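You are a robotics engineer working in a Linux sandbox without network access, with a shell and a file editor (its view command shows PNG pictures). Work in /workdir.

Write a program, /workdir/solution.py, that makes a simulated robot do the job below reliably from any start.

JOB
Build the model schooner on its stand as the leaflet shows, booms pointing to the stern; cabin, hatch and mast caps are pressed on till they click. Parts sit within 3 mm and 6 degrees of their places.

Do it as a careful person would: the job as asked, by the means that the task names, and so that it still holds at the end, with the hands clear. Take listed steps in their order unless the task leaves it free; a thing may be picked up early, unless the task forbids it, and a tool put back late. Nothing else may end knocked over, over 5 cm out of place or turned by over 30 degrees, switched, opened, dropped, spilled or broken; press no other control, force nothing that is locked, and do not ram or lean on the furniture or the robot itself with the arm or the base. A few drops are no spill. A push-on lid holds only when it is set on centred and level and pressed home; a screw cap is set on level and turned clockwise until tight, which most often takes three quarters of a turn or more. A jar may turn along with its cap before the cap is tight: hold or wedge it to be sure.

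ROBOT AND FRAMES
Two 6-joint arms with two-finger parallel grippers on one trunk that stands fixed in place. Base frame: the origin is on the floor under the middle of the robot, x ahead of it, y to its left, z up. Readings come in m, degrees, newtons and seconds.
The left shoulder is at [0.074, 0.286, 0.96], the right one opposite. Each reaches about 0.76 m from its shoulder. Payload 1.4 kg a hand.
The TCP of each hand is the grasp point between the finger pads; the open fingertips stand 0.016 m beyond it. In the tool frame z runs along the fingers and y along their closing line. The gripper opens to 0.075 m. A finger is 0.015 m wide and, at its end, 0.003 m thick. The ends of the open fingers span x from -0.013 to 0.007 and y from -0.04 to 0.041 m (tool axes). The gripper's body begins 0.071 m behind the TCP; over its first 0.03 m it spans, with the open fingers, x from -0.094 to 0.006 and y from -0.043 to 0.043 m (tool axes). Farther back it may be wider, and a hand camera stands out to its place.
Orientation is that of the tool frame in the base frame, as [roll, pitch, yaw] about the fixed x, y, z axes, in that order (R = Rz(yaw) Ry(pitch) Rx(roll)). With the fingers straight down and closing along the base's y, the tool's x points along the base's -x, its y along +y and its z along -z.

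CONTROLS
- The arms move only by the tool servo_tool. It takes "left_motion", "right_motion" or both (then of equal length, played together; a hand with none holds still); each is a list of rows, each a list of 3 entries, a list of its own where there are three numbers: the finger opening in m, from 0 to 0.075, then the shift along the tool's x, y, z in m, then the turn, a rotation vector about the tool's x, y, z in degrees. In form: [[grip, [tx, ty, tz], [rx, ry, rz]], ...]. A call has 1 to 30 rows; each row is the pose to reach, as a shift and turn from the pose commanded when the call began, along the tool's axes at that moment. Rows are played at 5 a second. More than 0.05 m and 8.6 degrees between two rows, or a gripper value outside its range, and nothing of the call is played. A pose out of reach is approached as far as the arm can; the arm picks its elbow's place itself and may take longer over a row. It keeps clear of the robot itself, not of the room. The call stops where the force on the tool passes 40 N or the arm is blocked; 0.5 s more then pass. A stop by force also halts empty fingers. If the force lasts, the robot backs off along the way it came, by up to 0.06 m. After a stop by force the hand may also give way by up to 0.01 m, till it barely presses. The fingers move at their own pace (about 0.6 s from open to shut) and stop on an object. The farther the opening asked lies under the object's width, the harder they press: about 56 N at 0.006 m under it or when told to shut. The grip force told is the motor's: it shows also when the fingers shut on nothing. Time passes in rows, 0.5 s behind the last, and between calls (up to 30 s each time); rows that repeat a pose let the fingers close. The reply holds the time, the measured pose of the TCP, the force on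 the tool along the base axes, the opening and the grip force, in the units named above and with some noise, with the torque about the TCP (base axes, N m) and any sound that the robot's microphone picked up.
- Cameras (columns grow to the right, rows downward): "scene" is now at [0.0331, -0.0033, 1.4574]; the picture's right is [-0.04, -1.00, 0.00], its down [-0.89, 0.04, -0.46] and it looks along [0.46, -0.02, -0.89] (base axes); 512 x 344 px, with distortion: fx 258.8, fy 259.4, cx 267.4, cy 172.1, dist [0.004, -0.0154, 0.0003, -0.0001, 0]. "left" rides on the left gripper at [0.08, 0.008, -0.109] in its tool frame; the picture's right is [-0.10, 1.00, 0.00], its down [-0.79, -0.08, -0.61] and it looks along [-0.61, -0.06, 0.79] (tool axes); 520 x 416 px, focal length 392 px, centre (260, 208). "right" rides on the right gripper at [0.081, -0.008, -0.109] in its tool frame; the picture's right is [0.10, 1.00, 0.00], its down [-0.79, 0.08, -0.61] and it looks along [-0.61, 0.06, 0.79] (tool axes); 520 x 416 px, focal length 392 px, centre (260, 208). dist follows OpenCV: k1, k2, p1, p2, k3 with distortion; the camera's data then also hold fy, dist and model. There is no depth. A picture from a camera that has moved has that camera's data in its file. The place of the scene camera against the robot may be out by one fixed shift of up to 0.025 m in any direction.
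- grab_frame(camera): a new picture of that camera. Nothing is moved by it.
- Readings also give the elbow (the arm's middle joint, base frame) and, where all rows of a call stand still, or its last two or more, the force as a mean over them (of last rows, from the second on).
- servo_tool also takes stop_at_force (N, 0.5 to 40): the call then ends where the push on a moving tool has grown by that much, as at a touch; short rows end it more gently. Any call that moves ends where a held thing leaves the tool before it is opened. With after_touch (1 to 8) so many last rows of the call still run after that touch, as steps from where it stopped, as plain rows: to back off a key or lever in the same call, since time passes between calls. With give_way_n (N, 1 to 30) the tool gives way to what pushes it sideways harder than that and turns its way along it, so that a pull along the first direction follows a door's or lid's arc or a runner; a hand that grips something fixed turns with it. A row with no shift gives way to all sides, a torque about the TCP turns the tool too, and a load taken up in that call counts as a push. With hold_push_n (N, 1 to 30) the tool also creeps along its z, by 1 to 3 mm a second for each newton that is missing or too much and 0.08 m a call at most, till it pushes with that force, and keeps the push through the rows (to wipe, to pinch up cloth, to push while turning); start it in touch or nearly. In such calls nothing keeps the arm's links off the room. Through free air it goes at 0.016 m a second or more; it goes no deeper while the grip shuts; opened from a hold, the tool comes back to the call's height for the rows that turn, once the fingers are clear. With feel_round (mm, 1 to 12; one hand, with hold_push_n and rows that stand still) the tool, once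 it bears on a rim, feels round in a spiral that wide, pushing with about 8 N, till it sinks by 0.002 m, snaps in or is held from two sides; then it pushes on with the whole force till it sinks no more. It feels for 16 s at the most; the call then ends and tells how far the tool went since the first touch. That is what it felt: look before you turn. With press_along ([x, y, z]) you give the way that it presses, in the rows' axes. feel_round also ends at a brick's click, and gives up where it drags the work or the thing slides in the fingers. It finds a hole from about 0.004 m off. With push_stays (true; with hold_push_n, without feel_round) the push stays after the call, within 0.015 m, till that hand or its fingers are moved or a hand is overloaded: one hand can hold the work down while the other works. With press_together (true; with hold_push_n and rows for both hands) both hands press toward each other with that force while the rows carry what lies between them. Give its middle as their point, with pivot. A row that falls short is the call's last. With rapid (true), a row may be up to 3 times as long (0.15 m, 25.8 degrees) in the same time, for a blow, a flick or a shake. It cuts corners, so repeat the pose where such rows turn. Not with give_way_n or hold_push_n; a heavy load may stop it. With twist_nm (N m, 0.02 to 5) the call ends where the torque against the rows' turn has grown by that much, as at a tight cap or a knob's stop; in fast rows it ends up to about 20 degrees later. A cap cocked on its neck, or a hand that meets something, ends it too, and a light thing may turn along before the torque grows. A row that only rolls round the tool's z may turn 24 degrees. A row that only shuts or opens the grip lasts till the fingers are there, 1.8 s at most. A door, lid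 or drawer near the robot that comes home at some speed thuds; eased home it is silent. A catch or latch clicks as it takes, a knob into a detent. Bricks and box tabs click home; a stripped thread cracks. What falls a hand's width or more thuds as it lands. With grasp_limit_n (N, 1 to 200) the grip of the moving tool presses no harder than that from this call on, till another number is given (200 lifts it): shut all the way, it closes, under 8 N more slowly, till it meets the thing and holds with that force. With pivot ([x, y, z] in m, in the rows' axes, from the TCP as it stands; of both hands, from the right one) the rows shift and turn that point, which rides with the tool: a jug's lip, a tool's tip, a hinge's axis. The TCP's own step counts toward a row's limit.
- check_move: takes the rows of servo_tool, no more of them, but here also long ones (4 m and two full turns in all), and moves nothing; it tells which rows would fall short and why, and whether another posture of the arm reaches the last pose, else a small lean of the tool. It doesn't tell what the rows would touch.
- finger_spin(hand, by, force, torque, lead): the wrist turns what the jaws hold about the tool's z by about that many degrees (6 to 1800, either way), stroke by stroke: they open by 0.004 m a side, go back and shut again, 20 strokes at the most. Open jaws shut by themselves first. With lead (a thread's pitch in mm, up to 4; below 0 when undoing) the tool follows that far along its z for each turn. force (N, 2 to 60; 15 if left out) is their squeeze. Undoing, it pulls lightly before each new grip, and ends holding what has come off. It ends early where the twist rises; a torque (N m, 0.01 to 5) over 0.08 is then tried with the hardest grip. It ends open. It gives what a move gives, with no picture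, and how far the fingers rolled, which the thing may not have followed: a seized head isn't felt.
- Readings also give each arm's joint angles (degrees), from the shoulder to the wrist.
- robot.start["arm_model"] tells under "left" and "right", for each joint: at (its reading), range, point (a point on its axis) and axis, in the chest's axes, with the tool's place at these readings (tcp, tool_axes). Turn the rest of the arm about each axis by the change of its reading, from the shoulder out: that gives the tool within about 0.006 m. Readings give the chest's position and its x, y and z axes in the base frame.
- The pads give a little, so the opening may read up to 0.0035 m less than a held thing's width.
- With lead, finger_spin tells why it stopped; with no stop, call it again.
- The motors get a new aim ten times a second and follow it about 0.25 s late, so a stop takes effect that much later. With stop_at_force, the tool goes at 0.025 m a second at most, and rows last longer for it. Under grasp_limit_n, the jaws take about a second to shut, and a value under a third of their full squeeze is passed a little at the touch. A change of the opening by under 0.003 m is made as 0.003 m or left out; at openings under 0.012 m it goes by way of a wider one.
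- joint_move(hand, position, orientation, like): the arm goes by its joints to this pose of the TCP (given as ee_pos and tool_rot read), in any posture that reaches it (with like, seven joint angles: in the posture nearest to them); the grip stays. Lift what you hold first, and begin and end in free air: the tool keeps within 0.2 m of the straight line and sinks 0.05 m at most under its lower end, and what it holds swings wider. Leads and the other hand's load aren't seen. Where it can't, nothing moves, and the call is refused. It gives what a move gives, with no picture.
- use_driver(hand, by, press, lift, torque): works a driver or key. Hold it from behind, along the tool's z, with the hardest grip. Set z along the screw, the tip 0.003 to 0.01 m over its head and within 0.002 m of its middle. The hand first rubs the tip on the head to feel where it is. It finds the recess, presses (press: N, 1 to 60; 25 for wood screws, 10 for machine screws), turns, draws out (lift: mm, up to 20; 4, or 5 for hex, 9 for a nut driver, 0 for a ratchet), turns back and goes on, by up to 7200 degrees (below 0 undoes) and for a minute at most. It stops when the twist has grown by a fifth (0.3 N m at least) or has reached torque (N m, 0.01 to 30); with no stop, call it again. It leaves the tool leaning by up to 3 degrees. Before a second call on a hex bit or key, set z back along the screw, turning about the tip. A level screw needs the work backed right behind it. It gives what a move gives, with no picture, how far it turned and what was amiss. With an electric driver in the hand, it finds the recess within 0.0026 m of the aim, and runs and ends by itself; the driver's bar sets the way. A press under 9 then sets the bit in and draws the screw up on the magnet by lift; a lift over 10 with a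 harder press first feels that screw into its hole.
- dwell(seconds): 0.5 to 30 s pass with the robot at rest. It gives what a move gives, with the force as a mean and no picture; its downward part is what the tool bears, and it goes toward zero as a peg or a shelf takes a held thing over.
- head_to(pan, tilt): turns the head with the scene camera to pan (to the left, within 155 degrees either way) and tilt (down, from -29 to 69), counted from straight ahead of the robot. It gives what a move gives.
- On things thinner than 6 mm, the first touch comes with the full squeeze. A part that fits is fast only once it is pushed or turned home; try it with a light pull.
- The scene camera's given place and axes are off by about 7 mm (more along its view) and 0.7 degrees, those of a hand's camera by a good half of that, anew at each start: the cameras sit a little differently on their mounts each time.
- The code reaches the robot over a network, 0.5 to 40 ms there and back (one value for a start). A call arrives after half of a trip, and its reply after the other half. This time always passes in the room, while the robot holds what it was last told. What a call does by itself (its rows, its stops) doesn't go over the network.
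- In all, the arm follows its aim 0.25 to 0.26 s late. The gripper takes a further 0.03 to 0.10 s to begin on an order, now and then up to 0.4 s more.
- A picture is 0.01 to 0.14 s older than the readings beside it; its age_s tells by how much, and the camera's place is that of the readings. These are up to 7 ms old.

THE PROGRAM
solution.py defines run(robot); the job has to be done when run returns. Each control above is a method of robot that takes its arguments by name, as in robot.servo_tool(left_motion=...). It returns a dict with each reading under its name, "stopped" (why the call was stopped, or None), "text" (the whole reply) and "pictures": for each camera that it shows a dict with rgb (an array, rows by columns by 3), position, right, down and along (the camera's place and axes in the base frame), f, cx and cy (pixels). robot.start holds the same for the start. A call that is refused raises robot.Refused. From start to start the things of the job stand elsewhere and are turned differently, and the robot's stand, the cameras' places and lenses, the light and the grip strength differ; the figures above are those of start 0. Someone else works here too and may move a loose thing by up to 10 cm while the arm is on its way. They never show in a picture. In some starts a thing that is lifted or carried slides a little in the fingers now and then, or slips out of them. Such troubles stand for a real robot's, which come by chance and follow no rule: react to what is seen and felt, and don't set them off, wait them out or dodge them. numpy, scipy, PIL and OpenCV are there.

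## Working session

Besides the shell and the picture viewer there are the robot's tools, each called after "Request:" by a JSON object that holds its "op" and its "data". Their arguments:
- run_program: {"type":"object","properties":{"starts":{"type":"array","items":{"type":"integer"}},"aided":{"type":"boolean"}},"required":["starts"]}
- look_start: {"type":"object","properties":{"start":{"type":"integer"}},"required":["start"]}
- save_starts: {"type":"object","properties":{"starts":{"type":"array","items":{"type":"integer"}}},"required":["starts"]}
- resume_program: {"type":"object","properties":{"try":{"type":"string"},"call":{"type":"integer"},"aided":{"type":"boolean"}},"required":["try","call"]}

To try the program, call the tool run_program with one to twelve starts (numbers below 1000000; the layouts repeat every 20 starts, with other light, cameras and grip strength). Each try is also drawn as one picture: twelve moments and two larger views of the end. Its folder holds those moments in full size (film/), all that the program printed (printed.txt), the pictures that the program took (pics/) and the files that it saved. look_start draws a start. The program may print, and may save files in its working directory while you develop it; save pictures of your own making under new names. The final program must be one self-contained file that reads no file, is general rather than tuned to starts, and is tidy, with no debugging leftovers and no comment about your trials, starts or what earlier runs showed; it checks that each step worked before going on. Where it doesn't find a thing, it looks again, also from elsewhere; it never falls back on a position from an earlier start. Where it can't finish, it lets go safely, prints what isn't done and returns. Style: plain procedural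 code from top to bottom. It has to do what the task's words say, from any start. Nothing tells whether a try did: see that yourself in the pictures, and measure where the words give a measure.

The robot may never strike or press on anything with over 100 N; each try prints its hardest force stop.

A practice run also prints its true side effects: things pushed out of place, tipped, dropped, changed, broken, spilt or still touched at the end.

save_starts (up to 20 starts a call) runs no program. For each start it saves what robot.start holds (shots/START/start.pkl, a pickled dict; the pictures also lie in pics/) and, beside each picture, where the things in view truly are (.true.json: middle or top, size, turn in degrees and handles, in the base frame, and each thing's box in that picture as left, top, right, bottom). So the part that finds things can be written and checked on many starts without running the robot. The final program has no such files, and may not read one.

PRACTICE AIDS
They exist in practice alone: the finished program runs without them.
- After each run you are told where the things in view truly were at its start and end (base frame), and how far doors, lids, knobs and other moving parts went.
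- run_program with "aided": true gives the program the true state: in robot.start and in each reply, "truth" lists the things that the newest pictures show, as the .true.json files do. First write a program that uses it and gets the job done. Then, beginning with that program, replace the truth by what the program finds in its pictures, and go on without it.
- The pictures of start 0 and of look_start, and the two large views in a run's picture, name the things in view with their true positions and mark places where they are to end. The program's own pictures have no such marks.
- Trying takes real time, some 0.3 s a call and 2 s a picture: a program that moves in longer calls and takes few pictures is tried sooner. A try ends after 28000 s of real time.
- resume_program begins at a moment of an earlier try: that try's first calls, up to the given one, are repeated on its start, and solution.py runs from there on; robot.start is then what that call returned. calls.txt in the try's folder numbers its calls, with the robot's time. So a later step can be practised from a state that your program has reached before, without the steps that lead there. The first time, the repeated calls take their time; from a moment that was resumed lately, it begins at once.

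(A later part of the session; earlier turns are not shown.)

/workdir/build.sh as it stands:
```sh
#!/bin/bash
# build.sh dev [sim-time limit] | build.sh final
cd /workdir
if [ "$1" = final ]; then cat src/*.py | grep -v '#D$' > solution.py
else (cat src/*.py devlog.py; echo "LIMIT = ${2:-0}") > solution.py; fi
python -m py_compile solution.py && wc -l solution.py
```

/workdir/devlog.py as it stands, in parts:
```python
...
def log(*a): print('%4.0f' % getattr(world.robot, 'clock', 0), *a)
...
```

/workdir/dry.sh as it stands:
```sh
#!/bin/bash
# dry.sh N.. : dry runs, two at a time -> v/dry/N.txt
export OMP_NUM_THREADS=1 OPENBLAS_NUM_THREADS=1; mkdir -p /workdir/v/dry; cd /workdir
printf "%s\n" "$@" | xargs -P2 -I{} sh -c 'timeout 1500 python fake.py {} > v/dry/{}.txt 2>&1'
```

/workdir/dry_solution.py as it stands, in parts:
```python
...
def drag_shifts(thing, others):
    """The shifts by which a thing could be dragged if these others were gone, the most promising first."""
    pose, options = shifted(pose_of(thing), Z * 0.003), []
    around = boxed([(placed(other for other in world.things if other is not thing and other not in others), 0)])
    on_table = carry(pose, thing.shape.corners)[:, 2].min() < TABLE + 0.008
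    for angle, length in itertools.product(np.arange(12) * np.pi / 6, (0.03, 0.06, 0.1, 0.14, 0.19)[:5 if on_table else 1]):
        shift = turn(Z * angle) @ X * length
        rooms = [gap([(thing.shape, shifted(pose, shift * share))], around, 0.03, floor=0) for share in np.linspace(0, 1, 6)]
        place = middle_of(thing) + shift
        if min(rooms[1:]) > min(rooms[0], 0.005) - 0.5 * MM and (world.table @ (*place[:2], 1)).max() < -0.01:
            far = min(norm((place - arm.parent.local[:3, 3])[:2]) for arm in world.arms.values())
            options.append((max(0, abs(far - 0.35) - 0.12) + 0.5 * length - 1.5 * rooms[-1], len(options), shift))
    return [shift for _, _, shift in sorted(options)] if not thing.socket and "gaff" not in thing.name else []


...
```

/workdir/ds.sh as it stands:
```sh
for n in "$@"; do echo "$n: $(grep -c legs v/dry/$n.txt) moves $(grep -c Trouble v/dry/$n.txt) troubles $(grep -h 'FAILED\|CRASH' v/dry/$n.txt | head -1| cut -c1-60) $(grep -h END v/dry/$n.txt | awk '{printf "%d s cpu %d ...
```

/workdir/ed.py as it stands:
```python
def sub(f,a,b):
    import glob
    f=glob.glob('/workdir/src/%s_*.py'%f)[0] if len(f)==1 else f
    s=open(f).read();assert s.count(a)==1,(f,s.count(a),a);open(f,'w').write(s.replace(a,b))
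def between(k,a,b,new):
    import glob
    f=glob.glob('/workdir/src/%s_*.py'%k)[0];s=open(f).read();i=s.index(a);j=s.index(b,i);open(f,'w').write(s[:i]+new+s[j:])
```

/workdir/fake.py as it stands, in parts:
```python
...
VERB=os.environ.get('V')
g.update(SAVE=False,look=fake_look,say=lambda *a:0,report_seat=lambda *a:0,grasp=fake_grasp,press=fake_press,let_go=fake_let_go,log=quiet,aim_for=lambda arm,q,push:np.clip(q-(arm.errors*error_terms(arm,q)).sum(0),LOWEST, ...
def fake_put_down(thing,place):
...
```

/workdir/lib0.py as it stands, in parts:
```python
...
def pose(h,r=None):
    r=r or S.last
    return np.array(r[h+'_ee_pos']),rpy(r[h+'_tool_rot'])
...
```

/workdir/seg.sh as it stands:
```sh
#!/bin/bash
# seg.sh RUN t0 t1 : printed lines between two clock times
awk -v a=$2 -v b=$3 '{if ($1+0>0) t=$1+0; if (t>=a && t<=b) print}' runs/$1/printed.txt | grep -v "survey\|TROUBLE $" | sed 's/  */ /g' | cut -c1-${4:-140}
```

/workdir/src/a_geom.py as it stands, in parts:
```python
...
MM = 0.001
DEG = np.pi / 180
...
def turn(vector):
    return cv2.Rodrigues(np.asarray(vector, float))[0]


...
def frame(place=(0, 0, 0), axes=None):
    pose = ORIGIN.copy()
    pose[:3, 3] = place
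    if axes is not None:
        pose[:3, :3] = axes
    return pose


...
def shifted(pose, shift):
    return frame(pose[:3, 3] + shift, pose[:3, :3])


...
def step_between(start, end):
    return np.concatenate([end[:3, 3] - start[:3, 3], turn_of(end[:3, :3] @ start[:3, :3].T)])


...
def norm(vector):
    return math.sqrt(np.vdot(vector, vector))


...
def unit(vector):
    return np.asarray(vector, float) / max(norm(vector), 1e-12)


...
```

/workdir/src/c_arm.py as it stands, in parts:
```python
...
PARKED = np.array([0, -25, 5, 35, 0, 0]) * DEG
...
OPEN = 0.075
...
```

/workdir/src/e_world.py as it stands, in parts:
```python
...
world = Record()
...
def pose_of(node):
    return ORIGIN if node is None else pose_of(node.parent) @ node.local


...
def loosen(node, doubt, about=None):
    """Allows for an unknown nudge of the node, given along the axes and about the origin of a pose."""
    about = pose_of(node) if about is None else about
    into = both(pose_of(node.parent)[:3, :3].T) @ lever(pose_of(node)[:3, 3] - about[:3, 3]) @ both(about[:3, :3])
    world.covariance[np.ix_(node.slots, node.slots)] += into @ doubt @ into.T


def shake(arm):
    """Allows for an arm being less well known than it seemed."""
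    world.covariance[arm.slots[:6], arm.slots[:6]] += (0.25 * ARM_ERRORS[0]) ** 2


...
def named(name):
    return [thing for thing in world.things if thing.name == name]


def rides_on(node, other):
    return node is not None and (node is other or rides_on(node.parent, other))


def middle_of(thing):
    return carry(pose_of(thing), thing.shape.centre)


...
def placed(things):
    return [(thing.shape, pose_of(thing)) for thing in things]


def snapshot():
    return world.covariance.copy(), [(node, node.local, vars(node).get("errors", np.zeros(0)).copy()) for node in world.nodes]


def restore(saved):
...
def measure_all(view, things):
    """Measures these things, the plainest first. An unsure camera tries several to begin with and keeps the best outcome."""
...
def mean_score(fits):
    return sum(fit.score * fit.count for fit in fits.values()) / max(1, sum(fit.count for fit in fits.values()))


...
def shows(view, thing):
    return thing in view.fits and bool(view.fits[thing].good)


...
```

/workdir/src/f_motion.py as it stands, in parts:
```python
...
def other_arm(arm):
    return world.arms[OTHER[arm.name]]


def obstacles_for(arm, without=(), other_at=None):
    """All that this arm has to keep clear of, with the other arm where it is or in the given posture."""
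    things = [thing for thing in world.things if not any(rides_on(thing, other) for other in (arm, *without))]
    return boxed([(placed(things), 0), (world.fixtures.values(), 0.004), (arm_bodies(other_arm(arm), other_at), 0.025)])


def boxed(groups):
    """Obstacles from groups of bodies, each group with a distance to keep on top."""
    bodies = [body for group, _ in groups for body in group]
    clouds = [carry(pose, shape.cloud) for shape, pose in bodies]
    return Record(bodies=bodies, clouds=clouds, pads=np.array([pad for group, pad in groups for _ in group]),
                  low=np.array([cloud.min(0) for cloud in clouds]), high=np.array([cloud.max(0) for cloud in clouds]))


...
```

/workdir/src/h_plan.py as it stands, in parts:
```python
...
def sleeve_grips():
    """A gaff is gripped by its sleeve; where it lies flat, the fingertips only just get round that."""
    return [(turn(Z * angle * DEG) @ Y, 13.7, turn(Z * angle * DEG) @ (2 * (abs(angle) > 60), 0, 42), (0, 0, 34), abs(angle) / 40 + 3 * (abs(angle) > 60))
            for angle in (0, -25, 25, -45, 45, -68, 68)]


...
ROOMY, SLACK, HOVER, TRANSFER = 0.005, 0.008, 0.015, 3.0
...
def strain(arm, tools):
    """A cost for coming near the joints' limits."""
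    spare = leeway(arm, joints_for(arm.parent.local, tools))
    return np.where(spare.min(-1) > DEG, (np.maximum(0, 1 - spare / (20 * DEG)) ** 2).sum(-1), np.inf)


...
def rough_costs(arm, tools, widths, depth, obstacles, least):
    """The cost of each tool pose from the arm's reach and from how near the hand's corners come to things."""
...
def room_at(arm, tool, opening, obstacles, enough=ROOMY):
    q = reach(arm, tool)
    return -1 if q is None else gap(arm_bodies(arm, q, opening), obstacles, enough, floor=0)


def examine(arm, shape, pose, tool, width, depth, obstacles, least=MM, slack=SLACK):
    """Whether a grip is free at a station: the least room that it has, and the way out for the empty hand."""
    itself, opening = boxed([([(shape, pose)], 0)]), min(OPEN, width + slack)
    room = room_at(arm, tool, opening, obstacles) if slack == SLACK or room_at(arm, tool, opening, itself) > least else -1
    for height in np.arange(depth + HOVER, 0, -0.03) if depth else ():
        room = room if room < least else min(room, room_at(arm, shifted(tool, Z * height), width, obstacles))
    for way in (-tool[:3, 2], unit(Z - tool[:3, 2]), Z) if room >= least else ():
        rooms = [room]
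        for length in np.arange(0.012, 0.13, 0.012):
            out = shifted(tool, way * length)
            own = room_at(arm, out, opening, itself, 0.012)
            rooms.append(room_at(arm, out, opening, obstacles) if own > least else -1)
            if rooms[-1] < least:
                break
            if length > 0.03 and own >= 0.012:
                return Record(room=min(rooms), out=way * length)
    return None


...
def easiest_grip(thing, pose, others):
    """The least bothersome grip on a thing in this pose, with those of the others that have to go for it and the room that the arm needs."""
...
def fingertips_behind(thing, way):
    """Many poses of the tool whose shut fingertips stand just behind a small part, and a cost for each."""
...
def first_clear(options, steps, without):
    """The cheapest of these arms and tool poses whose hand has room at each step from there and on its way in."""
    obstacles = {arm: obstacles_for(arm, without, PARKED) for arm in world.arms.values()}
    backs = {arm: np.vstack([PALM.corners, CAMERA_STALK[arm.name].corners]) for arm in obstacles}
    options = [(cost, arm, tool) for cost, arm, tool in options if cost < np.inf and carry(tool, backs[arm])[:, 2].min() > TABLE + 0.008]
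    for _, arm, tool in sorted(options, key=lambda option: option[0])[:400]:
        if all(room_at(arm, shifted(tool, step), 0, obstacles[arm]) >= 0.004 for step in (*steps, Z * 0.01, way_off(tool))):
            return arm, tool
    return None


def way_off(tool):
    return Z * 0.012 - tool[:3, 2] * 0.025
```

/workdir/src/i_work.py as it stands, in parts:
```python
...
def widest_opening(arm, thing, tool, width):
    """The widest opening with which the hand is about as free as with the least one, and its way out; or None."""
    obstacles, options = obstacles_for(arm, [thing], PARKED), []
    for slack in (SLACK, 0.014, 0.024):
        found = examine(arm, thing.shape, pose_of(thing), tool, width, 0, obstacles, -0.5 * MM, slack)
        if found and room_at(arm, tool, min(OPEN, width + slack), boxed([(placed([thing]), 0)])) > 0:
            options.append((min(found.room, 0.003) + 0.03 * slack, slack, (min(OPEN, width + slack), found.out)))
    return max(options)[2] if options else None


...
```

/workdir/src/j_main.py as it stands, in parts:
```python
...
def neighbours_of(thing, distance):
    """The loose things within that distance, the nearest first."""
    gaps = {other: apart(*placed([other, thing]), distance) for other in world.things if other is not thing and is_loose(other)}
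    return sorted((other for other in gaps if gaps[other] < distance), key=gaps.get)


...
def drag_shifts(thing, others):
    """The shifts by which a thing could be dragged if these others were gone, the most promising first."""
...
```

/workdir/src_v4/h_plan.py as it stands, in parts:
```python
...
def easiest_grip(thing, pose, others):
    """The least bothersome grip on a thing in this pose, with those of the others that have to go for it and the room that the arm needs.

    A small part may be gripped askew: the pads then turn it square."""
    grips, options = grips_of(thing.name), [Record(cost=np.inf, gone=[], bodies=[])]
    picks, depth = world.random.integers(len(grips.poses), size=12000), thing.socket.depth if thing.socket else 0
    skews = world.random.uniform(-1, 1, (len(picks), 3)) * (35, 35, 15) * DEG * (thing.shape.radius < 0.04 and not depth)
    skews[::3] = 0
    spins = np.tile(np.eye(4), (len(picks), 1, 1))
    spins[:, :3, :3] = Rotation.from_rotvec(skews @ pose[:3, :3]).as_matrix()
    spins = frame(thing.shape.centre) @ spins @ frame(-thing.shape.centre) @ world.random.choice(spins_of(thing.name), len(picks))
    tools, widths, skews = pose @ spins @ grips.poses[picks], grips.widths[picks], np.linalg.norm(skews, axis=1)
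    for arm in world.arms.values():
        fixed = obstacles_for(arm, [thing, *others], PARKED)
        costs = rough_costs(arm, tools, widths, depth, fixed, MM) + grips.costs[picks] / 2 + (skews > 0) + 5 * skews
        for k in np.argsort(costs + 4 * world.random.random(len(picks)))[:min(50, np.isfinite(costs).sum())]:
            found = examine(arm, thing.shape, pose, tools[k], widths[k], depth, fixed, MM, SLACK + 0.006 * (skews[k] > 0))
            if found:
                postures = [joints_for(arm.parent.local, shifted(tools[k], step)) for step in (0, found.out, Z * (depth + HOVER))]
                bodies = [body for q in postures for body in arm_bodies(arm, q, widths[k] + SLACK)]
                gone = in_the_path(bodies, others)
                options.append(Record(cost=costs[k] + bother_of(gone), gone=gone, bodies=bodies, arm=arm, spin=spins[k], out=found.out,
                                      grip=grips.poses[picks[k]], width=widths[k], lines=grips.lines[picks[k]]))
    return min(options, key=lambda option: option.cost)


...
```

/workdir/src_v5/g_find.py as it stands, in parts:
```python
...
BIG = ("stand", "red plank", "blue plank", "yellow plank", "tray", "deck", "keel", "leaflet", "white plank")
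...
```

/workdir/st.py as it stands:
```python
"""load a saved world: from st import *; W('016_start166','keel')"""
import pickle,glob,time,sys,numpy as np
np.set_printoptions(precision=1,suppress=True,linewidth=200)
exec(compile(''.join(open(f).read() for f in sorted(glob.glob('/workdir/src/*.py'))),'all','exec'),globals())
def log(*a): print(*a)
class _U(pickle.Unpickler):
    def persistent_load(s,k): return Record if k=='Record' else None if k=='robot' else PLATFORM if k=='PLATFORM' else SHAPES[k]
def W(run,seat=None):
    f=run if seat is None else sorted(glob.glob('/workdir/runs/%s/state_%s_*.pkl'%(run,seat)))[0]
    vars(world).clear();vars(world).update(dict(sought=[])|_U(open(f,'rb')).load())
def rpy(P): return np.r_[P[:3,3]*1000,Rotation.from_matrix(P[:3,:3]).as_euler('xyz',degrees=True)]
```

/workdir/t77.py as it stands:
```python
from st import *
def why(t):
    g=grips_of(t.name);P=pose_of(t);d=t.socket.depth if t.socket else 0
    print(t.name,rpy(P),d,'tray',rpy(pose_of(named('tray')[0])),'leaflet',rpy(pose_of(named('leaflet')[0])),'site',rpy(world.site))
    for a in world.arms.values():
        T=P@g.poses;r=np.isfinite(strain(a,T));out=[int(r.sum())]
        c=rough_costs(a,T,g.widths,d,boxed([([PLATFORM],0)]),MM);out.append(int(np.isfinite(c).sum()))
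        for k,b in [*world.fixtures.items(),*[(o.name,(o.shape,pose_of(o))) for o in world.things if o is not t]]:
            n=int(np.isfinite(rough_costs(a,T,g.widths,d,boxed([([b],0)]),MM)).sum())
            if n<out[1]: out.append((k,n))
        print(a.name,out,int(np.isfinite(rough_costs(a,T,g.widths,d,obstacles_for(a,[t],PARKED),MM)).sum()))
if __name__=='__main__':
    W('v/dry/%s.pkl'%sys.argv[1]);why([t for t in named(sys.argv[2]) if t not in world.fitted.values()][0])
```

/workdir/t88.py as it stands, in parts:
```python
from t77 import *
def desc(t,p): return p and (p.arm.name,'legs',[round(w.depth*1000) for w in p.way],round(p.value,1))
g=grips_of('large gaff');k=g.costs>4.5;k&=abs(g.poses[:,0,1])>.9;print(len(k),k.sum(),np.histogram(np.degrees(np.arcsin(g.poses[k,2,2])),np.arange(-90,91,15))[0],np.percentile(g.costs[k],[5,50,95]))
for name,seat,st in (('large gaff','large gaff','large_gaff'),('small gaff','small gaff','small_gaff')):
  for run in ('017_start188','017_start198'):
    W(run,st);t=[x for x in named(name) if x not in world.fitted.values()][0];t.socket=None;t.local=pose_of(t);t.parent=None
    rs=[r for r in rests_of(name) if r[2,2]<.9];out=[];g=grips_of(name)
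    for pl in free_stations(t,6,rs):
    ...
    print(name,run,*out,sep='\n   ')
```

```bash
cd /workdir; export OMP_NUM_THREADS=1 OPENBLAS_NUM_THREADS=1; python - <<'EOF'
from ed import *
between('h','def sleeve_grips','# closing axis','''def sleeve_grips():
    """A gaff is gripped by its sleeve; where it lies flat, the fingertips only just get round that."""
    grips = [(turn(Z * angle * DEG) @ Y, 13.7, (0, 0, 42), (0, 0, 34), abs(angle) / 40) for angle in (0, -25, 25, -45, 45)]
    for side, flip in itertools.product((1, -1), repeat=2):
        axes = turn(Z * side * 71 * DEG)
        grips.append((axes @ Y * flip, 13.7, axes @ (3.5, 0, 42), (0, 0, 30), 6, sorted((20 * flip, 110 * flip))))
    return grips


''')
EOF
sed -i 's/k=g.costs>4.5/k=g.costs>6/' t88.py
python t88.py 2>&1 | sed 's/np.float[0-9]*//g'| cut -c1-200
```

```text
5853 2586 [  0 220 408 357 420 483 545 153   0   0   0   0] [6.1 6.6 8.3]
large gaff
   017_start188
   ([254, 30, 746, 90, -2, 121], [262, 88], ('left', 'legs', [27, 0, 100], (32.2)))
   ([343, 182, 746, 90, -3, 10], [153, 10], None)
   ([357, 427, 746, 90, -2, 151], [235, 0], ('left', 'legs', [0, 0, 100], (38.6)))
   ([338, 22, 746, -90, -2, -26], [92, 0], ('left', 'legs', [0, 100], (22.8)))
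   ([468, 424, 746, -90, -2, -2], [97, 0], ('left', 'legs', [0, 100], (24.4)))
   ([441, 520, 746, -89, -2, 102], [206, 0], ('left', 'legs', [100], (11.9)))
large gaff
   017_start198
   ([602, 170, 746, 90, -3, -108], [114, 0], ('left', 'legs', [0, 0, 27, 100], (34.7)))
   ([573, -243, 746, 90, -2, -99], [0, 156], ('right', 'legs', [0, 27, 100], (32.3)))
   ([396, 262, 746, 90, -3, -1], [235, 0], ('left', 'legs', [0, 0, 27, 100], (42.3)))
   ([575, 306, 746, -90, -3, 35], [10, 0], None)
   ([545, 119, 746, -90, -2, 170], [341, 31], ('left', 'legs', [0, 100], (22.6)))
   ([533, 292, 746, -90, -2, 100], [235, 0], ('left', 'legs', [0, 100], (23.0)))
small gaff
   017_start188
   ([279, -14, 746, 90, -4, 132], [473, 185], ('right', 'legs', [100, 100], (16.7)))
   ([393, 435, 746, 90, -3, -165], [537, 0], ('left', 'legs', [27, 0, 100], (20.9)))
   ([379, -14, 746, 89, -4, -93], [161, 269], ('right', 'legs', [0, 100, 100], (28.0)))
   ([605, 270, 746, -90, -3, 0], [0, 0], None)
   ([464, 298, 746, -90, -3, -31], [95, 0], ('left', 'legs', [0, 100], (22.5)))
   ([548, 343, 746, -90, -3, -28], [11, 0], ('left', 'legs', [0, 100], (24.5)))
small gaff
   017_start198
   ([589, 231, 746, 90, -4, -60], [23, 0], None)
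   ([460, 291, 746, 90, -3, 96], [161, 0], ('left', 'legs', [100, 0, 100], (20.7)))
   ([304, 283, 746, 89, -3, 65], [267, 0], ('left', 'legs', [0, 0, 100], (19.0)))
   ([357, 181, 746, -90, -3, -84], [176, 0], None)
   ([480, 236, 746, -90, -3, -102], [130, 0], ('left', 'legs', [100], (11.0)))
   ([467, 260, 746, -90, -4, -31], [282, 0], ('left', 'legs', [100], (11.3)))
```

```bash
cd /workdir; python - <<'EOF'
from ed import *
sub('j','if not thing.socket and "gaff" not in thing.name else []','if not thing.socket and ("gaff" not in thing.name or pose[2, 2] < 0.5) else []')
EOF
./build.sh dev 0; cp solution.py dry_solution.py; (FAST=1 ./dry.sh 4 7 13 24 27 33 5 6 9 29 > /tmp/dry1.txt 2>&1 &) ; ./seg.sh runs/017_start189 1440 1640 150 2>/dev/null || cat seg.sh
```

```text
3066 solution.py
```

```bash
cd /workdir; cat seg.sh; ./seg.sh 017_start189 1380 1640 150; tail -5 runs/017_start189/printed.txt | cut -c1-200; ls runs/017_start189
```

```text
#!/bin/bash
# seg.sh RUN t0 t1 : printed lines between two clock times
awk -v a=$2 -v b=$3 '{if ($1+0>0) t=$1+0; if (t>=a && t<=b) print}' runs/$1/printed.txt | grep -v "survey\|TROUBLE $" | sed 's/  */ /g' | cut -c1-${4:-140}
1398 #214 hover mast 0.89/1.17/40 s9 n2 err [17 7 0]
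1401 #215 hover mast 0.86/1.14/54 s4 n2 err [17 7 0]
1405 grip miss [-0.4 -0.8 1.6]
1407 grip miss [ 0.6 0.7 -0.9]
1409 grip miss [-0.4 0.8 -4.5]
1411 width 6.6 of 7.5 moved [ 0.6 -0.6 4.5]
1413 #216 lifted mast 0.74/0.93/71 s2 n2 err [16 7 -1]
1423 #217 over mast 0.43/0.71/71 s5 n1 err [23 5 0]
1428 put [-0.5 -0.5 0.7 0.1 -0.1 0.2]
1433 #218 put down mast 0.53/0.87/94 s3 n1 err [23 5 0]
Trouble: there is no way to move the jib
1433 room helm 4.1 ['jib'] None
1433 jib right legs 1 value 5.1 width 10.8 tilt 34 to [ 363.3 -282.8 763.8]
1453 #219 hover jib 0.56/0.79/113 s15 n5 bad small large helm err [13 10 -3]
1456 slipped ARM 0.42 0.75 [-0. -0. 0. 0. -0. -0.]
1456 #220 hover jib 0.60/0.83/106 s30 n5 err [13 10 -3]
1460 grip miss [ 1. -0.5 1.9]
1462 grip miss [-2.1 -0.5 -2.4]
1464 grip miss [ 0.7 -0.5 1.3]
1466 width 9.9 of 10.8 moved [-0.8 0.7 -1.3]
1467 #221 lifted jib 0.68/0.93/116 s4 n6 err [13 10 -3]
1479 #222 over jib 0.69/0.94/117 s3 tray 0.43/0.70/81 s23 n3 err [28 8 -2]
1488 #223 left jib BAD 0.27/0.52/140 s68 tray 0.68/0.99/195 s1 n8 bad cask deck err [27 8 -3]
1488 seen [-0. 0.4 7. ]
1494 #224 left jib BAD 0.07/0.28/103 s0 tray 0.67/0.90/93 s2 n6 bad cap err [27 9 -3]
1494 seen [0.1 0.4 6.9]
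1496 run in 0.5 7.5
1496 slipped jib 0.27 0.81 [-15.4 2.2 -0.6 -0.2 2. -1.8]
1496 #225 left jib 0.52/0.81/133 s39 tray 0.65/0.88/94 s1 n6 bad cap err [23 23 6]
1496 #226 right jib 0.67/0.93/116 s2 tray 0.37/0.60/90 s10 n3 err [23 23 6]
1496 seen [-12.6 -5.4 -1.2]
1500 run in 0.2 5.8
1500 #227 left jib 0.54/0.83/112 s8 tray 0.63/0.91/98 s1 n6 bad cap err [24 23 6]
1500 #228 right jib 0.64/0.92/116 s0 tray 0.46/0.72/74 s3 n3 bad large err [24 23 6]
1500 seen [ 0.7 -0.1 5.7]
1503 peck 0 0 [-0.4 -0.6 -5.7]
1503 #229 left jib 0.58/0.86/111 s6 tray 0.64/0.88/91 s1 n6 bad cap err [23 23 7]
1503 #230 right jib 0.63/0.90/117 s0 tray 0.45/0.71/74 s2 n3 bad large err [23 23 7]
1503 seen [-0.5 -0.9 -5.9]
1505 down 0 [ 0.2 -0.5 2.6]
1506 down 1 [-0.2 -1. 1.2]
Trouble: there is no way to move the helm
1512 helm right legs 3 lean value 17.6 width 10.8 tilt 27 to [301.1 315.3 755.2]
1531 #231 hover helm BAD 0.10/0.15/18 s7 n2 bad tray err [15 7 1]
1534 #232 hover helm BAD 0.12/0.19/17 s6 n2 bad tray err [15 7 1]
1537 grip miss [-1.2 0.2 -2.5]
1539 grip miss [0.6 0.6 1.5]
1542 grip miss [-0.9 -0.4 -0.9]
1543 width 4.0 of 10.8 moved [1.5 0.6 0.6]
Trouble: the fingers missed the helm
1555 slipped helm 0.41 0.72 [-2. 3.7 0. 0. -0.1 1.7]
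1555 #233 confirm helm 0.47/0.72/74 s1 n3 err [16 7 1]
1555 helm right legs 3 lean value 21.8 width 10.8 tilt 25 to [336.8 203.8 751.1]
1560 #234 hover helm 0.52/0.74/18 s6 n2 bad tray err [16 7 1]
1562 #235 hover helm 0.42/0.68/22 s1 n2 err [16 7 1]
1565 grip miss [-0.4 -0. 0.2]
1566 width 10.6 of 10.8 moved [ 2. -0.5 -1. ]
1568 #236 lifted helm 0.43/0.57/34 s1 n2 err [16 3 0]
1580 slipped stand 0.99 1.08 [ 1.9 -9.1 -0. 0. -0. 0.4]
1580 #237 over helm 0.34/0.55/62 s0 n3 err [18 15 0]
1584 put [-0. -1.8 -0.9 -0.4 0.2 0.1]
1588 #238 put down helm BAD 0.30/0.57/78 s16 n5 err [19 19 0]
Trouble: the helm hasn't got to its place
1598 #239 confirm helm 0.33/0.60/86 s26 n5 err [21 11 0]
1598 helm left legs 2 value 12.5 width 10.8 tilt 38 to [445.2 96.7 838.2]
1603 #240 hover helm 0.31/0.57/66 s4 n15 bad small err [21 11 0]
1606 #241 hover helm 0.26/0.52/64 s2 n13 bad small err [21 10 0]
1609 grip miss [1.2 0.2 0.4]
1610 width 10.6 of 10.8 moved [-0.9 -0.2 -0.2]
1612 #242 lifted helm 0.32/0.53/33 s1 n14 bad small err [21 10 0]
1620 #243 over helm 0.39/0.62/34 s1 deck 0.79/1.02/72 s9 n6 err [20 9 0]
1629 #244 right helm 0.42/0.60/58 s2 deck 0.62/0.84/45 s7 n7 bad blue p err [20 9 0]
1629 seen [0.2 0.2 7.8]
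1639 #245 right helm 0.37/0.57/63 s4 deck 0.66/0.86/74 s11 n9 err [20 8 0]
1639 seen [1.2 0.5 7.7]
1942   #294 survey n7 bad cap
1944   #295 survey n5
1949   #296 survey n8 bad cap
1951   #297 survey n0
1955   #298 survey n13
calls.txt
film
film.png
pics
printed.txt
solution.py
state_blue_plank_368.pkl
state_bowsprit_761.pkl
state_cabin_436.pkl
state_deck_403.pkl
state_hatch_493.pkl
state_helm_571.pkl
state_keel_164.pkl
state_port_cask_799.pkl
state_red_plank_243.pkl
state_white_plank_283.pkl
state_yellow_plank_331.pkl
world.pkl
```

```bash
cd /workdir; python - <<'EOF'
import cv2,glob,numpy as np
P=sorted((f for f in glob.glob('runs/017_start189/pics/*.png') if '/000' not in f),key=lambda f:int(f.split('/')[-1].split('_')[0]))
print(len(P),P[221:230])
I=[cv2.imread(P[k-1]) for k in (222,223,224,225,229,230)]
cv2.imwrite('v/a.png',np.vstack([np.hstack(I[:3]),np.hstack(I[3:])]))
EOF
```

```text
298 ['runs/017_start189/pics/686_right.png', 'runs/017_start189/pics/690_left.png', 'runs/017_start189/pics/692_left.png', 'runs/017_start189/pics/694_left.png', 'runs/017_start189/pics/695_right.png', 'runs/017_start189/pics/697_left.png', 'runs/017_start189/pics/698_right.png', 'runs/017_start189/pics/700_left.png', 'runs/017_start189/pics/701_right.png']
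```

View /workdir/v/a.png

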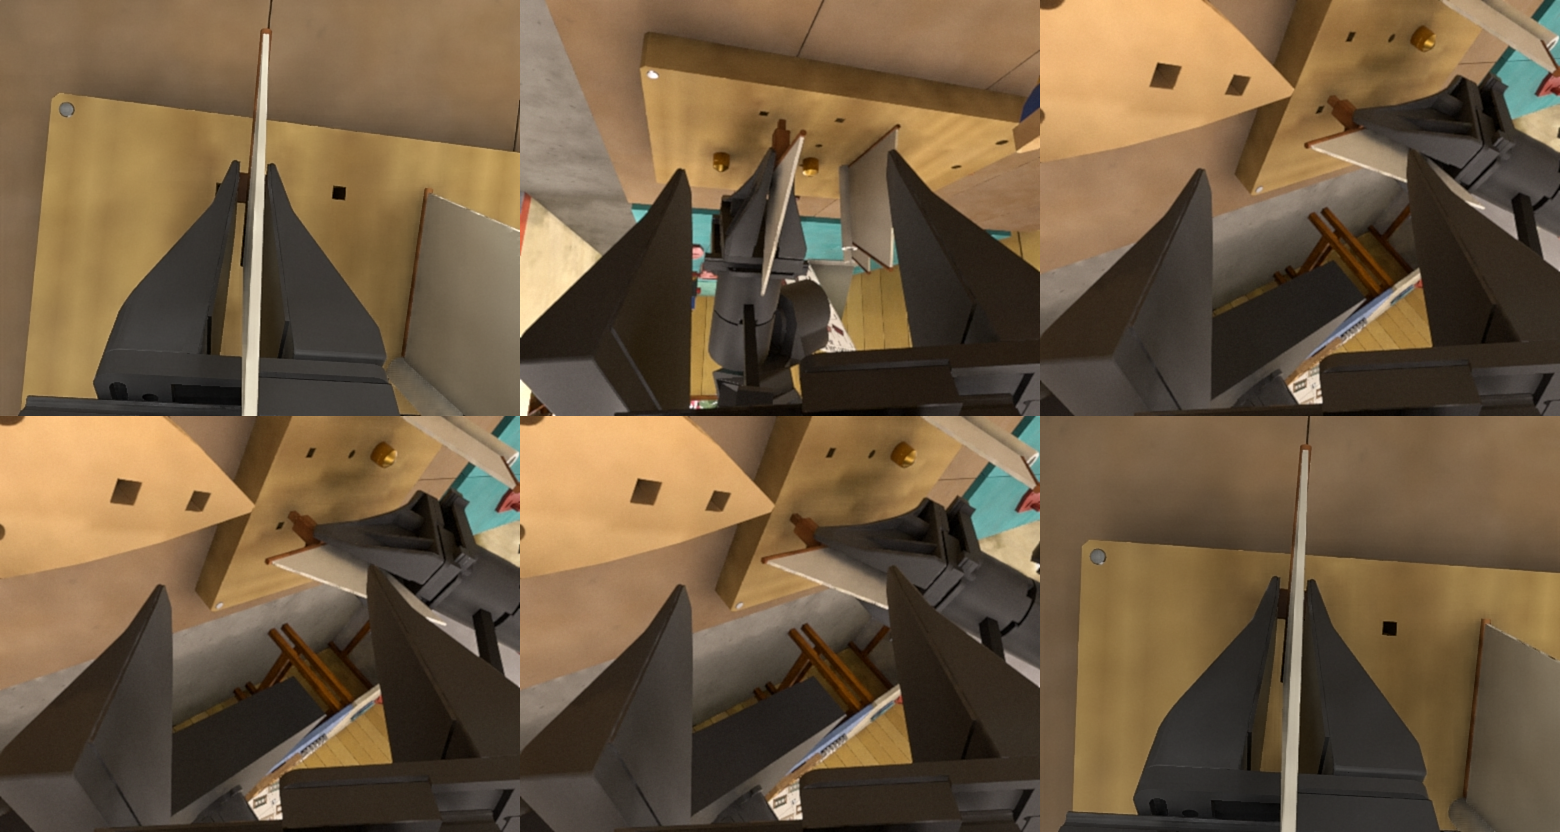

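```bash
cd /workdir; python - <<'EOF'
from ed import *
between('e','def mean_score','    view.fields = {}\n','''def mean_score(fits):
    scores = [fit.count * (fit.score if fit.good else min(fit.score, 0.5)) for fit in fits.values()]
    return sum(scores) / max(1, sum(fit.count for fit in fits.values()))


def measure_or_allow(view, things, mishaps):
    """Measures these things, and again with each mishap allowed for if they don't suit the view well.

    A mishap is a slip, an arm that is off, or both, and the gain by which it has to suit the view better.
    Returns the fits, and whether a mishap is taken to have happened."""
    before = snapshot()
    fits, after, happened = measure_all(view, things), snapshot(), False
    for slip, arm, gain in mishaps:
        if fits and mean_score(fits) < 1.2 - 3 * gain:
            restore(before)
            if slip:
                loosen(*slip)
            if arm:
                shake(arm)
            wider = measure_all(view, things)
            amount = sum(fit.count for fit in wider.values() if fit.good)
            if amount and mean_score(wider) > mean_score(fits) + gain * (1 + (30 if slip else 130) / amount):
                log("  slipped", slip and slip[0].name, arm and "ARM", round(mean_score(fits), 2), round(mean_score(wider), 2), step_between(dict((n, l) for n, l, _ in after[1])[things[0]], things[0].local) * (1000, 1000, 1000, 57, 57, 57))  #D
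                fits, after, happened = wider, snapshot(), True
            restore(after)
    return fits, happened


def study(view, *slips):
    """Measures all that a view shows. An arm may be off, and each slip, (thing, doubt, about), may have happened."""
    groups = [[thing for thing in world.things if rides_on(thing, slip[0]) and not any(rides_on(thing, later[0]) for later in slips[k + 1:])]
              for k, slip in enumerate(slips)]
    steady = [thing for thing in world.things if thing.name != "leaflet" and not any(thing in group for group in groups)]
    view.fits, _ = measure_or_allow(view, steady, [(None, view.camera.parent, 0.22)])
    for slip, group in zip(slips, groups):
        before, holder = pose_of(slip[0]), slip[0].parent
        mishaps = [(slip, None, 0.15 if holder is view.camera.parent and slip[0].name not in BIG else 0.05)]
        if holder is other_arm(view.camera.parent):
            mishaps.append((slip, holder, 0.15))
        fits, slipped = measure_or_allow(view, group, mishaps)
        view.fits |= fits
        if slipped and slip[0].name == "stand" and norm(step_between(before, pose_of(slip[0]))[:3]) > 2 * MM:
            shake(view.camera.parent)
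''')
EOF
sleep 420; cat /tmp/dry1.txt; ./ds.sh 4 7 13 24 27 33 5 6 9 29
```

```text
4: 31 moves 10 troubles  937 s cpu 97 fitted 19
7: 9 moves 10 troubles FAILED ('hatch',) 333 s cpu 141 fitted 7
13: 26 moves 2 troubles  900 s cpu 60 fitted 19
24: 25 moves 4 troubles  885 s cpu 71 fitted 19
27: 23 moves 6 troubles  879 s cpu 117 fitted 19
33: 23 moves 3 troubles  799 s cpu 53 fitted 19
5: 23 moves 1 troubles  796 s cpu 45 fitted 19
6: 22 moves 3 troubles  788 s cpu 46 fitted 19
9: 30 moves 2 troubles  1034 s cpu 67 fitted 19
29: 27 moves 2 troubles  906 s cpu 66 fitted 19
```

```bash
cd /workdir; cut -c1-150 v/dry/7.txt | tail -32; echo; grep -v "plank" v/dry/4.txt | cut -c1-150 | head -60;  echo; grep -v "plank" v/dry/27.txt | cut -c1-150 | head -30
```

```text
   8 stand left legs 1  value 3.0 width 5.5 tilt 7 to [398.1  60.6 740. ]
  34 cask right legs 1  value 4.8 width 13.7 tilt 1 to [ 338.8 -297.7  764.2]
  70 keel left legs 1  value 3.6 width 26.1 tilt 11 to [398.2  60.5 767. ]
 110   room red plank 2.1 [] [26. 15.  0.]
Trouble: there is no way to move the red plank
 131 red plank left legs 1  value 3.6 width 42.9 tilt 6 to [398.2  60.5 779. ]
 168 white plank left legs 1  value 5.1 width 52.7 tilt 38 to [398.2  60.5 791. ]
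 206 yellow plank left legs 1  value 3.6 width 56.2 tilt 6 to [398.2  60.5 803. ]
 238 blue plank left legs 1  value 3.7 width 58.4 tilt 6 to [398.2  60.5 815. ]
 269 deck left legs 1  value 8.1 width 50.2 tilt 13 to [398.2  60.5 827. ]
 298 cabin left legs 1  value 3.6 width 33.5 tilt 17 to [434. 123. 837.]
 334   room hatch inf [] None
Trouble: there is no way to move the hatch
 334   room hatch inf [] None
Trouble: there is no way to move the hatch
 334   room hatch inf [] None
Trouble: there is no way to move the hatch
 334   room hatch inf [] None
Trouble: there is no way to move the hatch
 334   room hatch inf [] None
Trouble: there is no way to move the hatch
 334   room hatch inf [] None
Trouble: there is no way to move the hatch
 334   room hatch inf [] None
Trouble: there is no way to move the hatch
 334   room hatch inf [] None
Trouble: there is no way to move the hatch
 334   room hatch inf [] None
Trouble: there is no way to move the hatch
FAILED ('hatch',)
LIMIT
END clock 333.7999999999921 pics 69 calls 157 real 149 cpu 141 fitted 7

=== layout 4
   8 site [465.5 -37.5] -98 5.0
   8 cask right legs 1  value 4.8 width 13.7 tilt 1 to [ 462.3 -381.5  764.1]
  44 stand right legs 1  value 4.0 width 5.5 tilt 38 to [465.5 -37.5 740. ]
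  76 keel right legs 1  value 3.8 width 26.1 tilt 17 to [465.5 -37.4 767. ]
 305 deck left legs 1  value 4.6 width 59.0 tilt 25 to [465.5 -37.4 827. ]
 334 cabin right legs 1  value 4.3 width 37.8 tilt 26 to [475.6  33.9 837. ]
 366 hatch right legs 1  value 4.1 width 31.3 tilt 14 to [465.5 -37.4 837. ]
 397   room helm 14.6 ['jib', 'mast', 'small gaff'] None
 397 small gaff right legs 1  value 3.3 width 13.7 tilt 8 to [309.4   7.4 740. ]
Trouble: there is no way to move the helm
 424   room helm 11.6 ['jib', 'mast'] None
 424 mast right legs 2  value 16.7 width 7.5 tilt 73 to [579.2 -47.  747. ]
 454 mast right legs 1  value 9.7 width 7.5 tilt 26 to [354.9 235.9 747. ]
Trouble: there is no way to move the helm
 484   room helm 6.6 ['jib'] None
 484   room jib 4.4 ['large gaff'] None
 484 large gaff right legs 1  value 4.7 width 13.7 tilt 65 to [463.4 275.1 740. ]
Trouble: there is no way to move the jib
 513   room helm 6.6 ['jib'] None
 513 jib right legs 1  value 9.2 width 10.8 tilt 48 to [ 459.9 -291.6  764.1]
Trouble: there is no way to move the helm
 546   room helm 3.6 [] None
 546 snatch helm right [ True  True False] 25 [-41.2  -0.5 -48.8]
Trouble: there is no way to move the helm
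 558 helm right legs 3  value 13.3 width 25.0 tilt 41 to [ 418.5 -416.9  772.6]
 570 helm right legs 2  value 8.6 width 10.8 tilt 4 to [ 353.4 -332.6  772.6]
 595 helm right legs 1  value 5.2 width 10.8 tilt 47 to [481.5  76.  837. ]
 626   room bowsprit 4.5 [] None
 626 snatch bowsprit right [False False False] 26 [ 12.3  -5.7 -76.4]
Trouble: no room for the fingers at the bowsprit
 626   room bowsprit 6.5 [] None
 626 snatch bowsprit right [False False False] 26 [-10.4  -5.7 -78.1]
Trouble: no room for the fingers at the bowsprit
 630 THINGS missing ['bowsprit'] off ('stand',) ('large ',) ('cap',) ('cap',) ('cask',) ('cask',) ('mast',) ('mast',) ('jib',) ('small ',)
 630 cask right legs 1  value 3.4 width 13.7 tilt 10 to [ 468.2 -104.4  837. ]
 659 cask right legs 1  value 3.4 width 13.7 tilt 5 to [ 444.4 -101.1  837. ]
 690 mast left legs 1  value 5.3 width 7.5 tilt 3 to [470.6  -1.7 837. ]
 728 mast right legs 1  value 3.1 width 7.5 tilt 22 to [460. -77. 837.]
 763 large gaff right legs 1  value 3.8 width 13.7 tilt 57 to [470.6  -1.7 865.2]
 803 small gaff right legs 1  value 3.3 width 13.7 tilt 43 to [460.  -77.  865.2]
 842 jib right legs 1  value 3.5 width 10.8 tilt 31 to [ 452.8 -127.5  837. ]
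 870 cap right legs 1  value 4.9 width 14.6 tilt 32 to [471.5   4.7 956.8]
 902 cap right legs 1  value 4.5 width 14.6 tilt 28 to [460.9 -70.5 956.8]
The schooner is built.
END clock 937.400000000057 pics 224 calls 447 real 104 cpu 97 fitted 19

=== layout 27
   8 site [399.   53.8] -100 2.2
   8 stand left legs 1  value 3.0 width 5.5 tilt 12 to [399.   53.8 740. ]
  35 cask right legs 1  value 4.8 width 13.7 tilt 1 to [ 343.3 -298.4  764.2]
  71 keel right legs 1  value 3.8 width 26.1 tilt 17 to [399.1  53.7 767. ]
 276 deck left legs 1  value 3.8 width 59.0 tilt 1 to [399.1  53.7 827. ]
 305 cabin left legs 1  value 3.7 width 33.5 tilt 6 to [411.9 124.6 837. ]
 334   room hatch inf [] None
Trouble: there is no way to move the hatch
 334   room hatch inf [] None
Trouble: there is no way to move the hatch
 334   room hatch inf [] None
Trouble: there is no way to move the hatch
 334   room hatch 9.4 ['large gaff'] None
 334 large gaff right legs 1  value 3.3 width 13.7 tilt 39 to [328.6 256.3 740. ]
Trouble: there is no way to move the hatch
 368   room hatch 9.2 [] [ 0. 60.  0.]
Trouble: there is no way to move the hatch
 395 hatch right legs 1  value 6.3 width 27.5 tilt 33 to [399.1  53.7 837. ]
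 429 helm left legs 2  value 11.0 width 10.8 tilt 38 to [419.4 166.4 837. ]
 469 helm left legs 1  value 3.9 width 14.0 tilt 29 to [419.4 166.4 837. ]
 501 bowsprit left legs 1  value 5.8 width 9.5 tilt 3 to [379.3 -56.5 837. ]
 534 cask right legs 1  value 3.4 width 13.7 tilt 0 to [399.2 -13.3 837. ]
 570 cask right legs 1  value 3.6 width 13.7 tilt 29 to [375.6  -9.1 837. ]
 602 mast right legs 1  value 3.1 width 7.5 tilt 22 to [405.5  89.2 837. ]
 632 mast right legs 1  value 3.1 width 7.5 tilt 22 to [392.   14.4 837. ]
 666 large gaff left legs 1  value 4.9 width 13.7 tilt 43 to [405.5  89.2 865.2]
 719 small gaff right legs 1  value 4.1 width 13.7 tilt 44 to [392.   14.4 865.2]
 768 jib right legs 1  value 3.8 width 2.2 tilt 17 to [383.  -35.8 837. ]
 799 cap left legs 1  value 5.0 width 14.6 tilt 44 to [406.7  95.6 956.8]
```

```bash
cd /workdir; export OMP_NUM_THREADS=1 OPENBLAS_NUM_THREADS=1; python - <<'EOF'
from ed import *
sub('h','if slack == SLACK or room_at(arm, tool, opening, itself) > least else -1','if room_at(arm, tool, opening, itself) > 0 else -1')
sub('i','''        if found and room_at(arm, tool, min(OPEN, width + slack), boxed([(placed([thing]), 0)])) > 0:
''','''        if found:
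''')
EOF
cat wmap.py | head -30; cat > t90.py <<'EOF'
from t77 import *
W('v/dry/7.pkl');t=named('hatch')[0];why(t);print(world.arms['right'].parent.local[:3,3]*1000)
others=[o for o in neighbours_of(t,.25)];print([(o.name,(middle_of(o)*1000).round()) for o in others])
a=world.arms['right']
for s in drag_shifts(t,others)[:14]:
    T,c=fingertips_behind(t,unit(s));s1=np.isfinite(strain(a,frame(Z*.01)@T));s2=s1&np.isfinite(strain(a,frame(s-Z*.003)@T))
    r=s2&np.isfinite(rough_costs(a,frame(Z*.002)@T,0*c,0,obstacles_for(a,[t,*others],PARKED),0))
    ob=obstacles_for(a,[t,*others],PARKED)
    print(s*1000,s1.sum(),s2.sum(),r.sum(),np.sort([min(room_at(a,shifted(x,st),0,ob) for st in (0,s,Z*.01,way_off(x))) for x in T[r][:100]])[::-1][:6]*1000, round(easiest_grip(t,shifted(pose_of(t),s),others).cost,1))
EOF
python t90.py
```

```text
"""top view of things (name, pose) -> image"""
import numpy as np,cv2
COL={'black':(40,40,40),'red':(40,40,220),'white':(255,255,255),'yellow':(0,220,240),'blue':(200,100,40),'green':(40,160,40),'pale wood':(150,200,230),'wood':(60,120,190),'dark wood':(40,60,110),'brass':(0,170,230),'cloth':(255,0,255)}
def wmap(g,things,label,k=480,fix=()):
    im=np.full((int(.75*k),int(1.1*k),3),170,np.uint8);px=lambda p:np.int32(np.c_[(.52-p[:,1])*k,(.88-p[:,0])*k])
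    for x in np.arange(.2,.9,.1): cv2.line(im,*map(tuple,px(np.array([[x,-1],[x,1]])).tolist()),(155,155,155))
    for y in(.3,-.3):
        for r in(.5,.6): cv2.circle(im,px(np.array([[.05,y]]))[0].tolist(),int(r*k),(130,130,130))
    B=[(g['carry'](p,s.points),s.colour,n) for n,p,*_ in things for s in g['SHAPES'][n].solids]
    for pts,c,n in sorted(B,key=lambda b:b[0][:,2].max()):
        if n=='leaflet': cv2.polylines(im,[cv2.convexHull(px(pts))],True,(255,255,255))
        else: cv2.fillConvexPoly(im,cv2.convexHull(px(pts)),COL[c])
    cv2.putText(im,label,(3,14),0,.5,(0,0,0));return im
if __name__=='__main__':
    import dev;dev.load(globals());from dev import *;from mont import mont
    mont([wmap(globals(),pickle.load(open(f,'rb'))['things'],f[5:-10]) for a in sys.argv[1:] for f in sorted(glob.glob('runs/%s*/world.pkl'%a))],'v/a.png',4)
hatch [ 177.  -239.2  740.2   -1.    -0.9  -82.2] 0 tray [ 477.3 -248.3  764.    -0.     0.1    1.8] leaflet [643.9   5.4 740.2  -0.    0.   -1.2] site [ 398.2   60.5  740.    -0.    -0.  -119.9]
left [678, 0] 0
right [2443, 106] 6
[  55. -300.  963.]
[('large gaff', array([ 302., -272.,  817.])), ('cap', array([ 264., -357.,  772.])), ('cask', array([ 339., -298.,  768.])), ('cap', array([ 368., -261.,  772.])), ('small gaff', array([ 417., -384.,  812.]))]
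[  0. 140.   0.] 2671 2143 71 [4.5 3.3 3.  2.7 2.5 2.2] 0.5
[  0. 100.   0.] 2771 2297 73 [2.9 2.8 2.8 2.8 2.6 2.6] 0.6
[ 0. 60.  0.] 2775 2443 71 [3.3 3.1 3.  2.9 2.4 2.2] 0.6
[ 95.  164.5   0. ] 2697 2251 9 [-1.2 -1.9 -3.1 -3.4 -4.  -8.7] 0.4
[ 0. 30.  0.] 2688 2538 80 [4.6 3.4 3.  2.  1.9 1.9] 5.5
```

```bash
cd /workdir; export OMP_NUM_THREADS=1 OPENBLAS_NUM_THREADS=1; python - <<'EOF'
from ed import *
sub('h','''    for _, arm, tool in sorted(options, key=lambda option: option[0])[:400]:
        if all(room_at(arm, shifted(tool, step), 0, obstacles[arm]) >= 0.004 for''','''    for least, (_, arm, tool) in itertools.product((0.004, MM), sorted(options, key=lambda option: option[0])[:400]):
        if all(room_at(arm, shifted(tool, step), 0, obstacles[arm]) >= least for''')
EOF
sed -i 's/search=lambda \*a:0,/search=lambda *a:0,forget=lambda t:print("FORGET",t.name),/' fake.py
./build.sh dev 0; cp solution.py dry_solution.py; FAST=1 ./dry.sh 4 7 27 44 47 53 0 1 2 3 8 10 11 12 14 15 16 17 18 19; ./ds.sh 4 7 27 44 47 53 0 1 2 3 8 10 11 12 14 15 16 17 18 19
```

```text
3075 solution.py
Still running in the background as job /tmp/bash_jobs.1000/bf24484fc26e (pid 8047).
```

```bash
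cd /workdir; cat /tmp/bash_jobs.1000/bf24484fc26e/stdout; grep -h "Trouble" v/dry/{4,7,27,44,47,53,0,1,2,3,8,10,11,12,14,15,16,17,18,19}.txt | grep -v "no way to move" | sort | uniq -c
```

```text
3075 solution.py
4: 30 moves 6 troubles  1020 s cpu 86 fitted 19
7: 23 moves 2 troubles  865 s cpu 70 fitted 19
27: 22 moves 3 troubles  828 s cpu 71 fitted 19
44: 29 moves 6 troubles  982 s cpu 83 fitted 19
47: 12 moves 9 troubles FAILED ('hatch',) 433 s cpu 127 fitted 7
53: 5 moves 9 troubles FAILED ('white plank',) 180 s cpu 54 fitted 2
0: 35 moves 11 troubles FAILED ('jib',) 917 s cpu 74 fitted 16
1: 27 moves 2 troubles  911 s cpu 51 fitted 19
2: 23 moves 1 troubles  802 s cpu 50 fitted 19
3: 25 moves 1 troubles  863 s cpu 54 fitted 19
8: 22 moves 10 troubles FAILED ('helm',) 628 s cpu 46 fitted 8
10: 20 moves 10 troubles FAILED ('helm',) 592 s cpu 49 fitted 8
11: 25 moves 2 troubles  828 s cpu 63 fitted 19
12: 28 moves 2 troubles  937 s cpu 50 fitted 19
14: 23 moves 0 troubles  779 s cpu 38 fitted 19
15: 21 moves 11 troubles FAILED ('helm',) 618 s cpu 52 fitted 8
16: 29 moves 3 troubles  1002 s cpu 83 fitted 19
17: 25 moves 1 troubles  892 s cpu 48 fitted 19
18: 27 moves 2 troubles  933 s cpu 61 fitted 19
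19: 24 moves 0 troubles  833 s cpu 40 fitted 19
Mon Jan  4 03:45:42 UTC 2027
      9 Trouble: the jib doesn't go there as it is held
```

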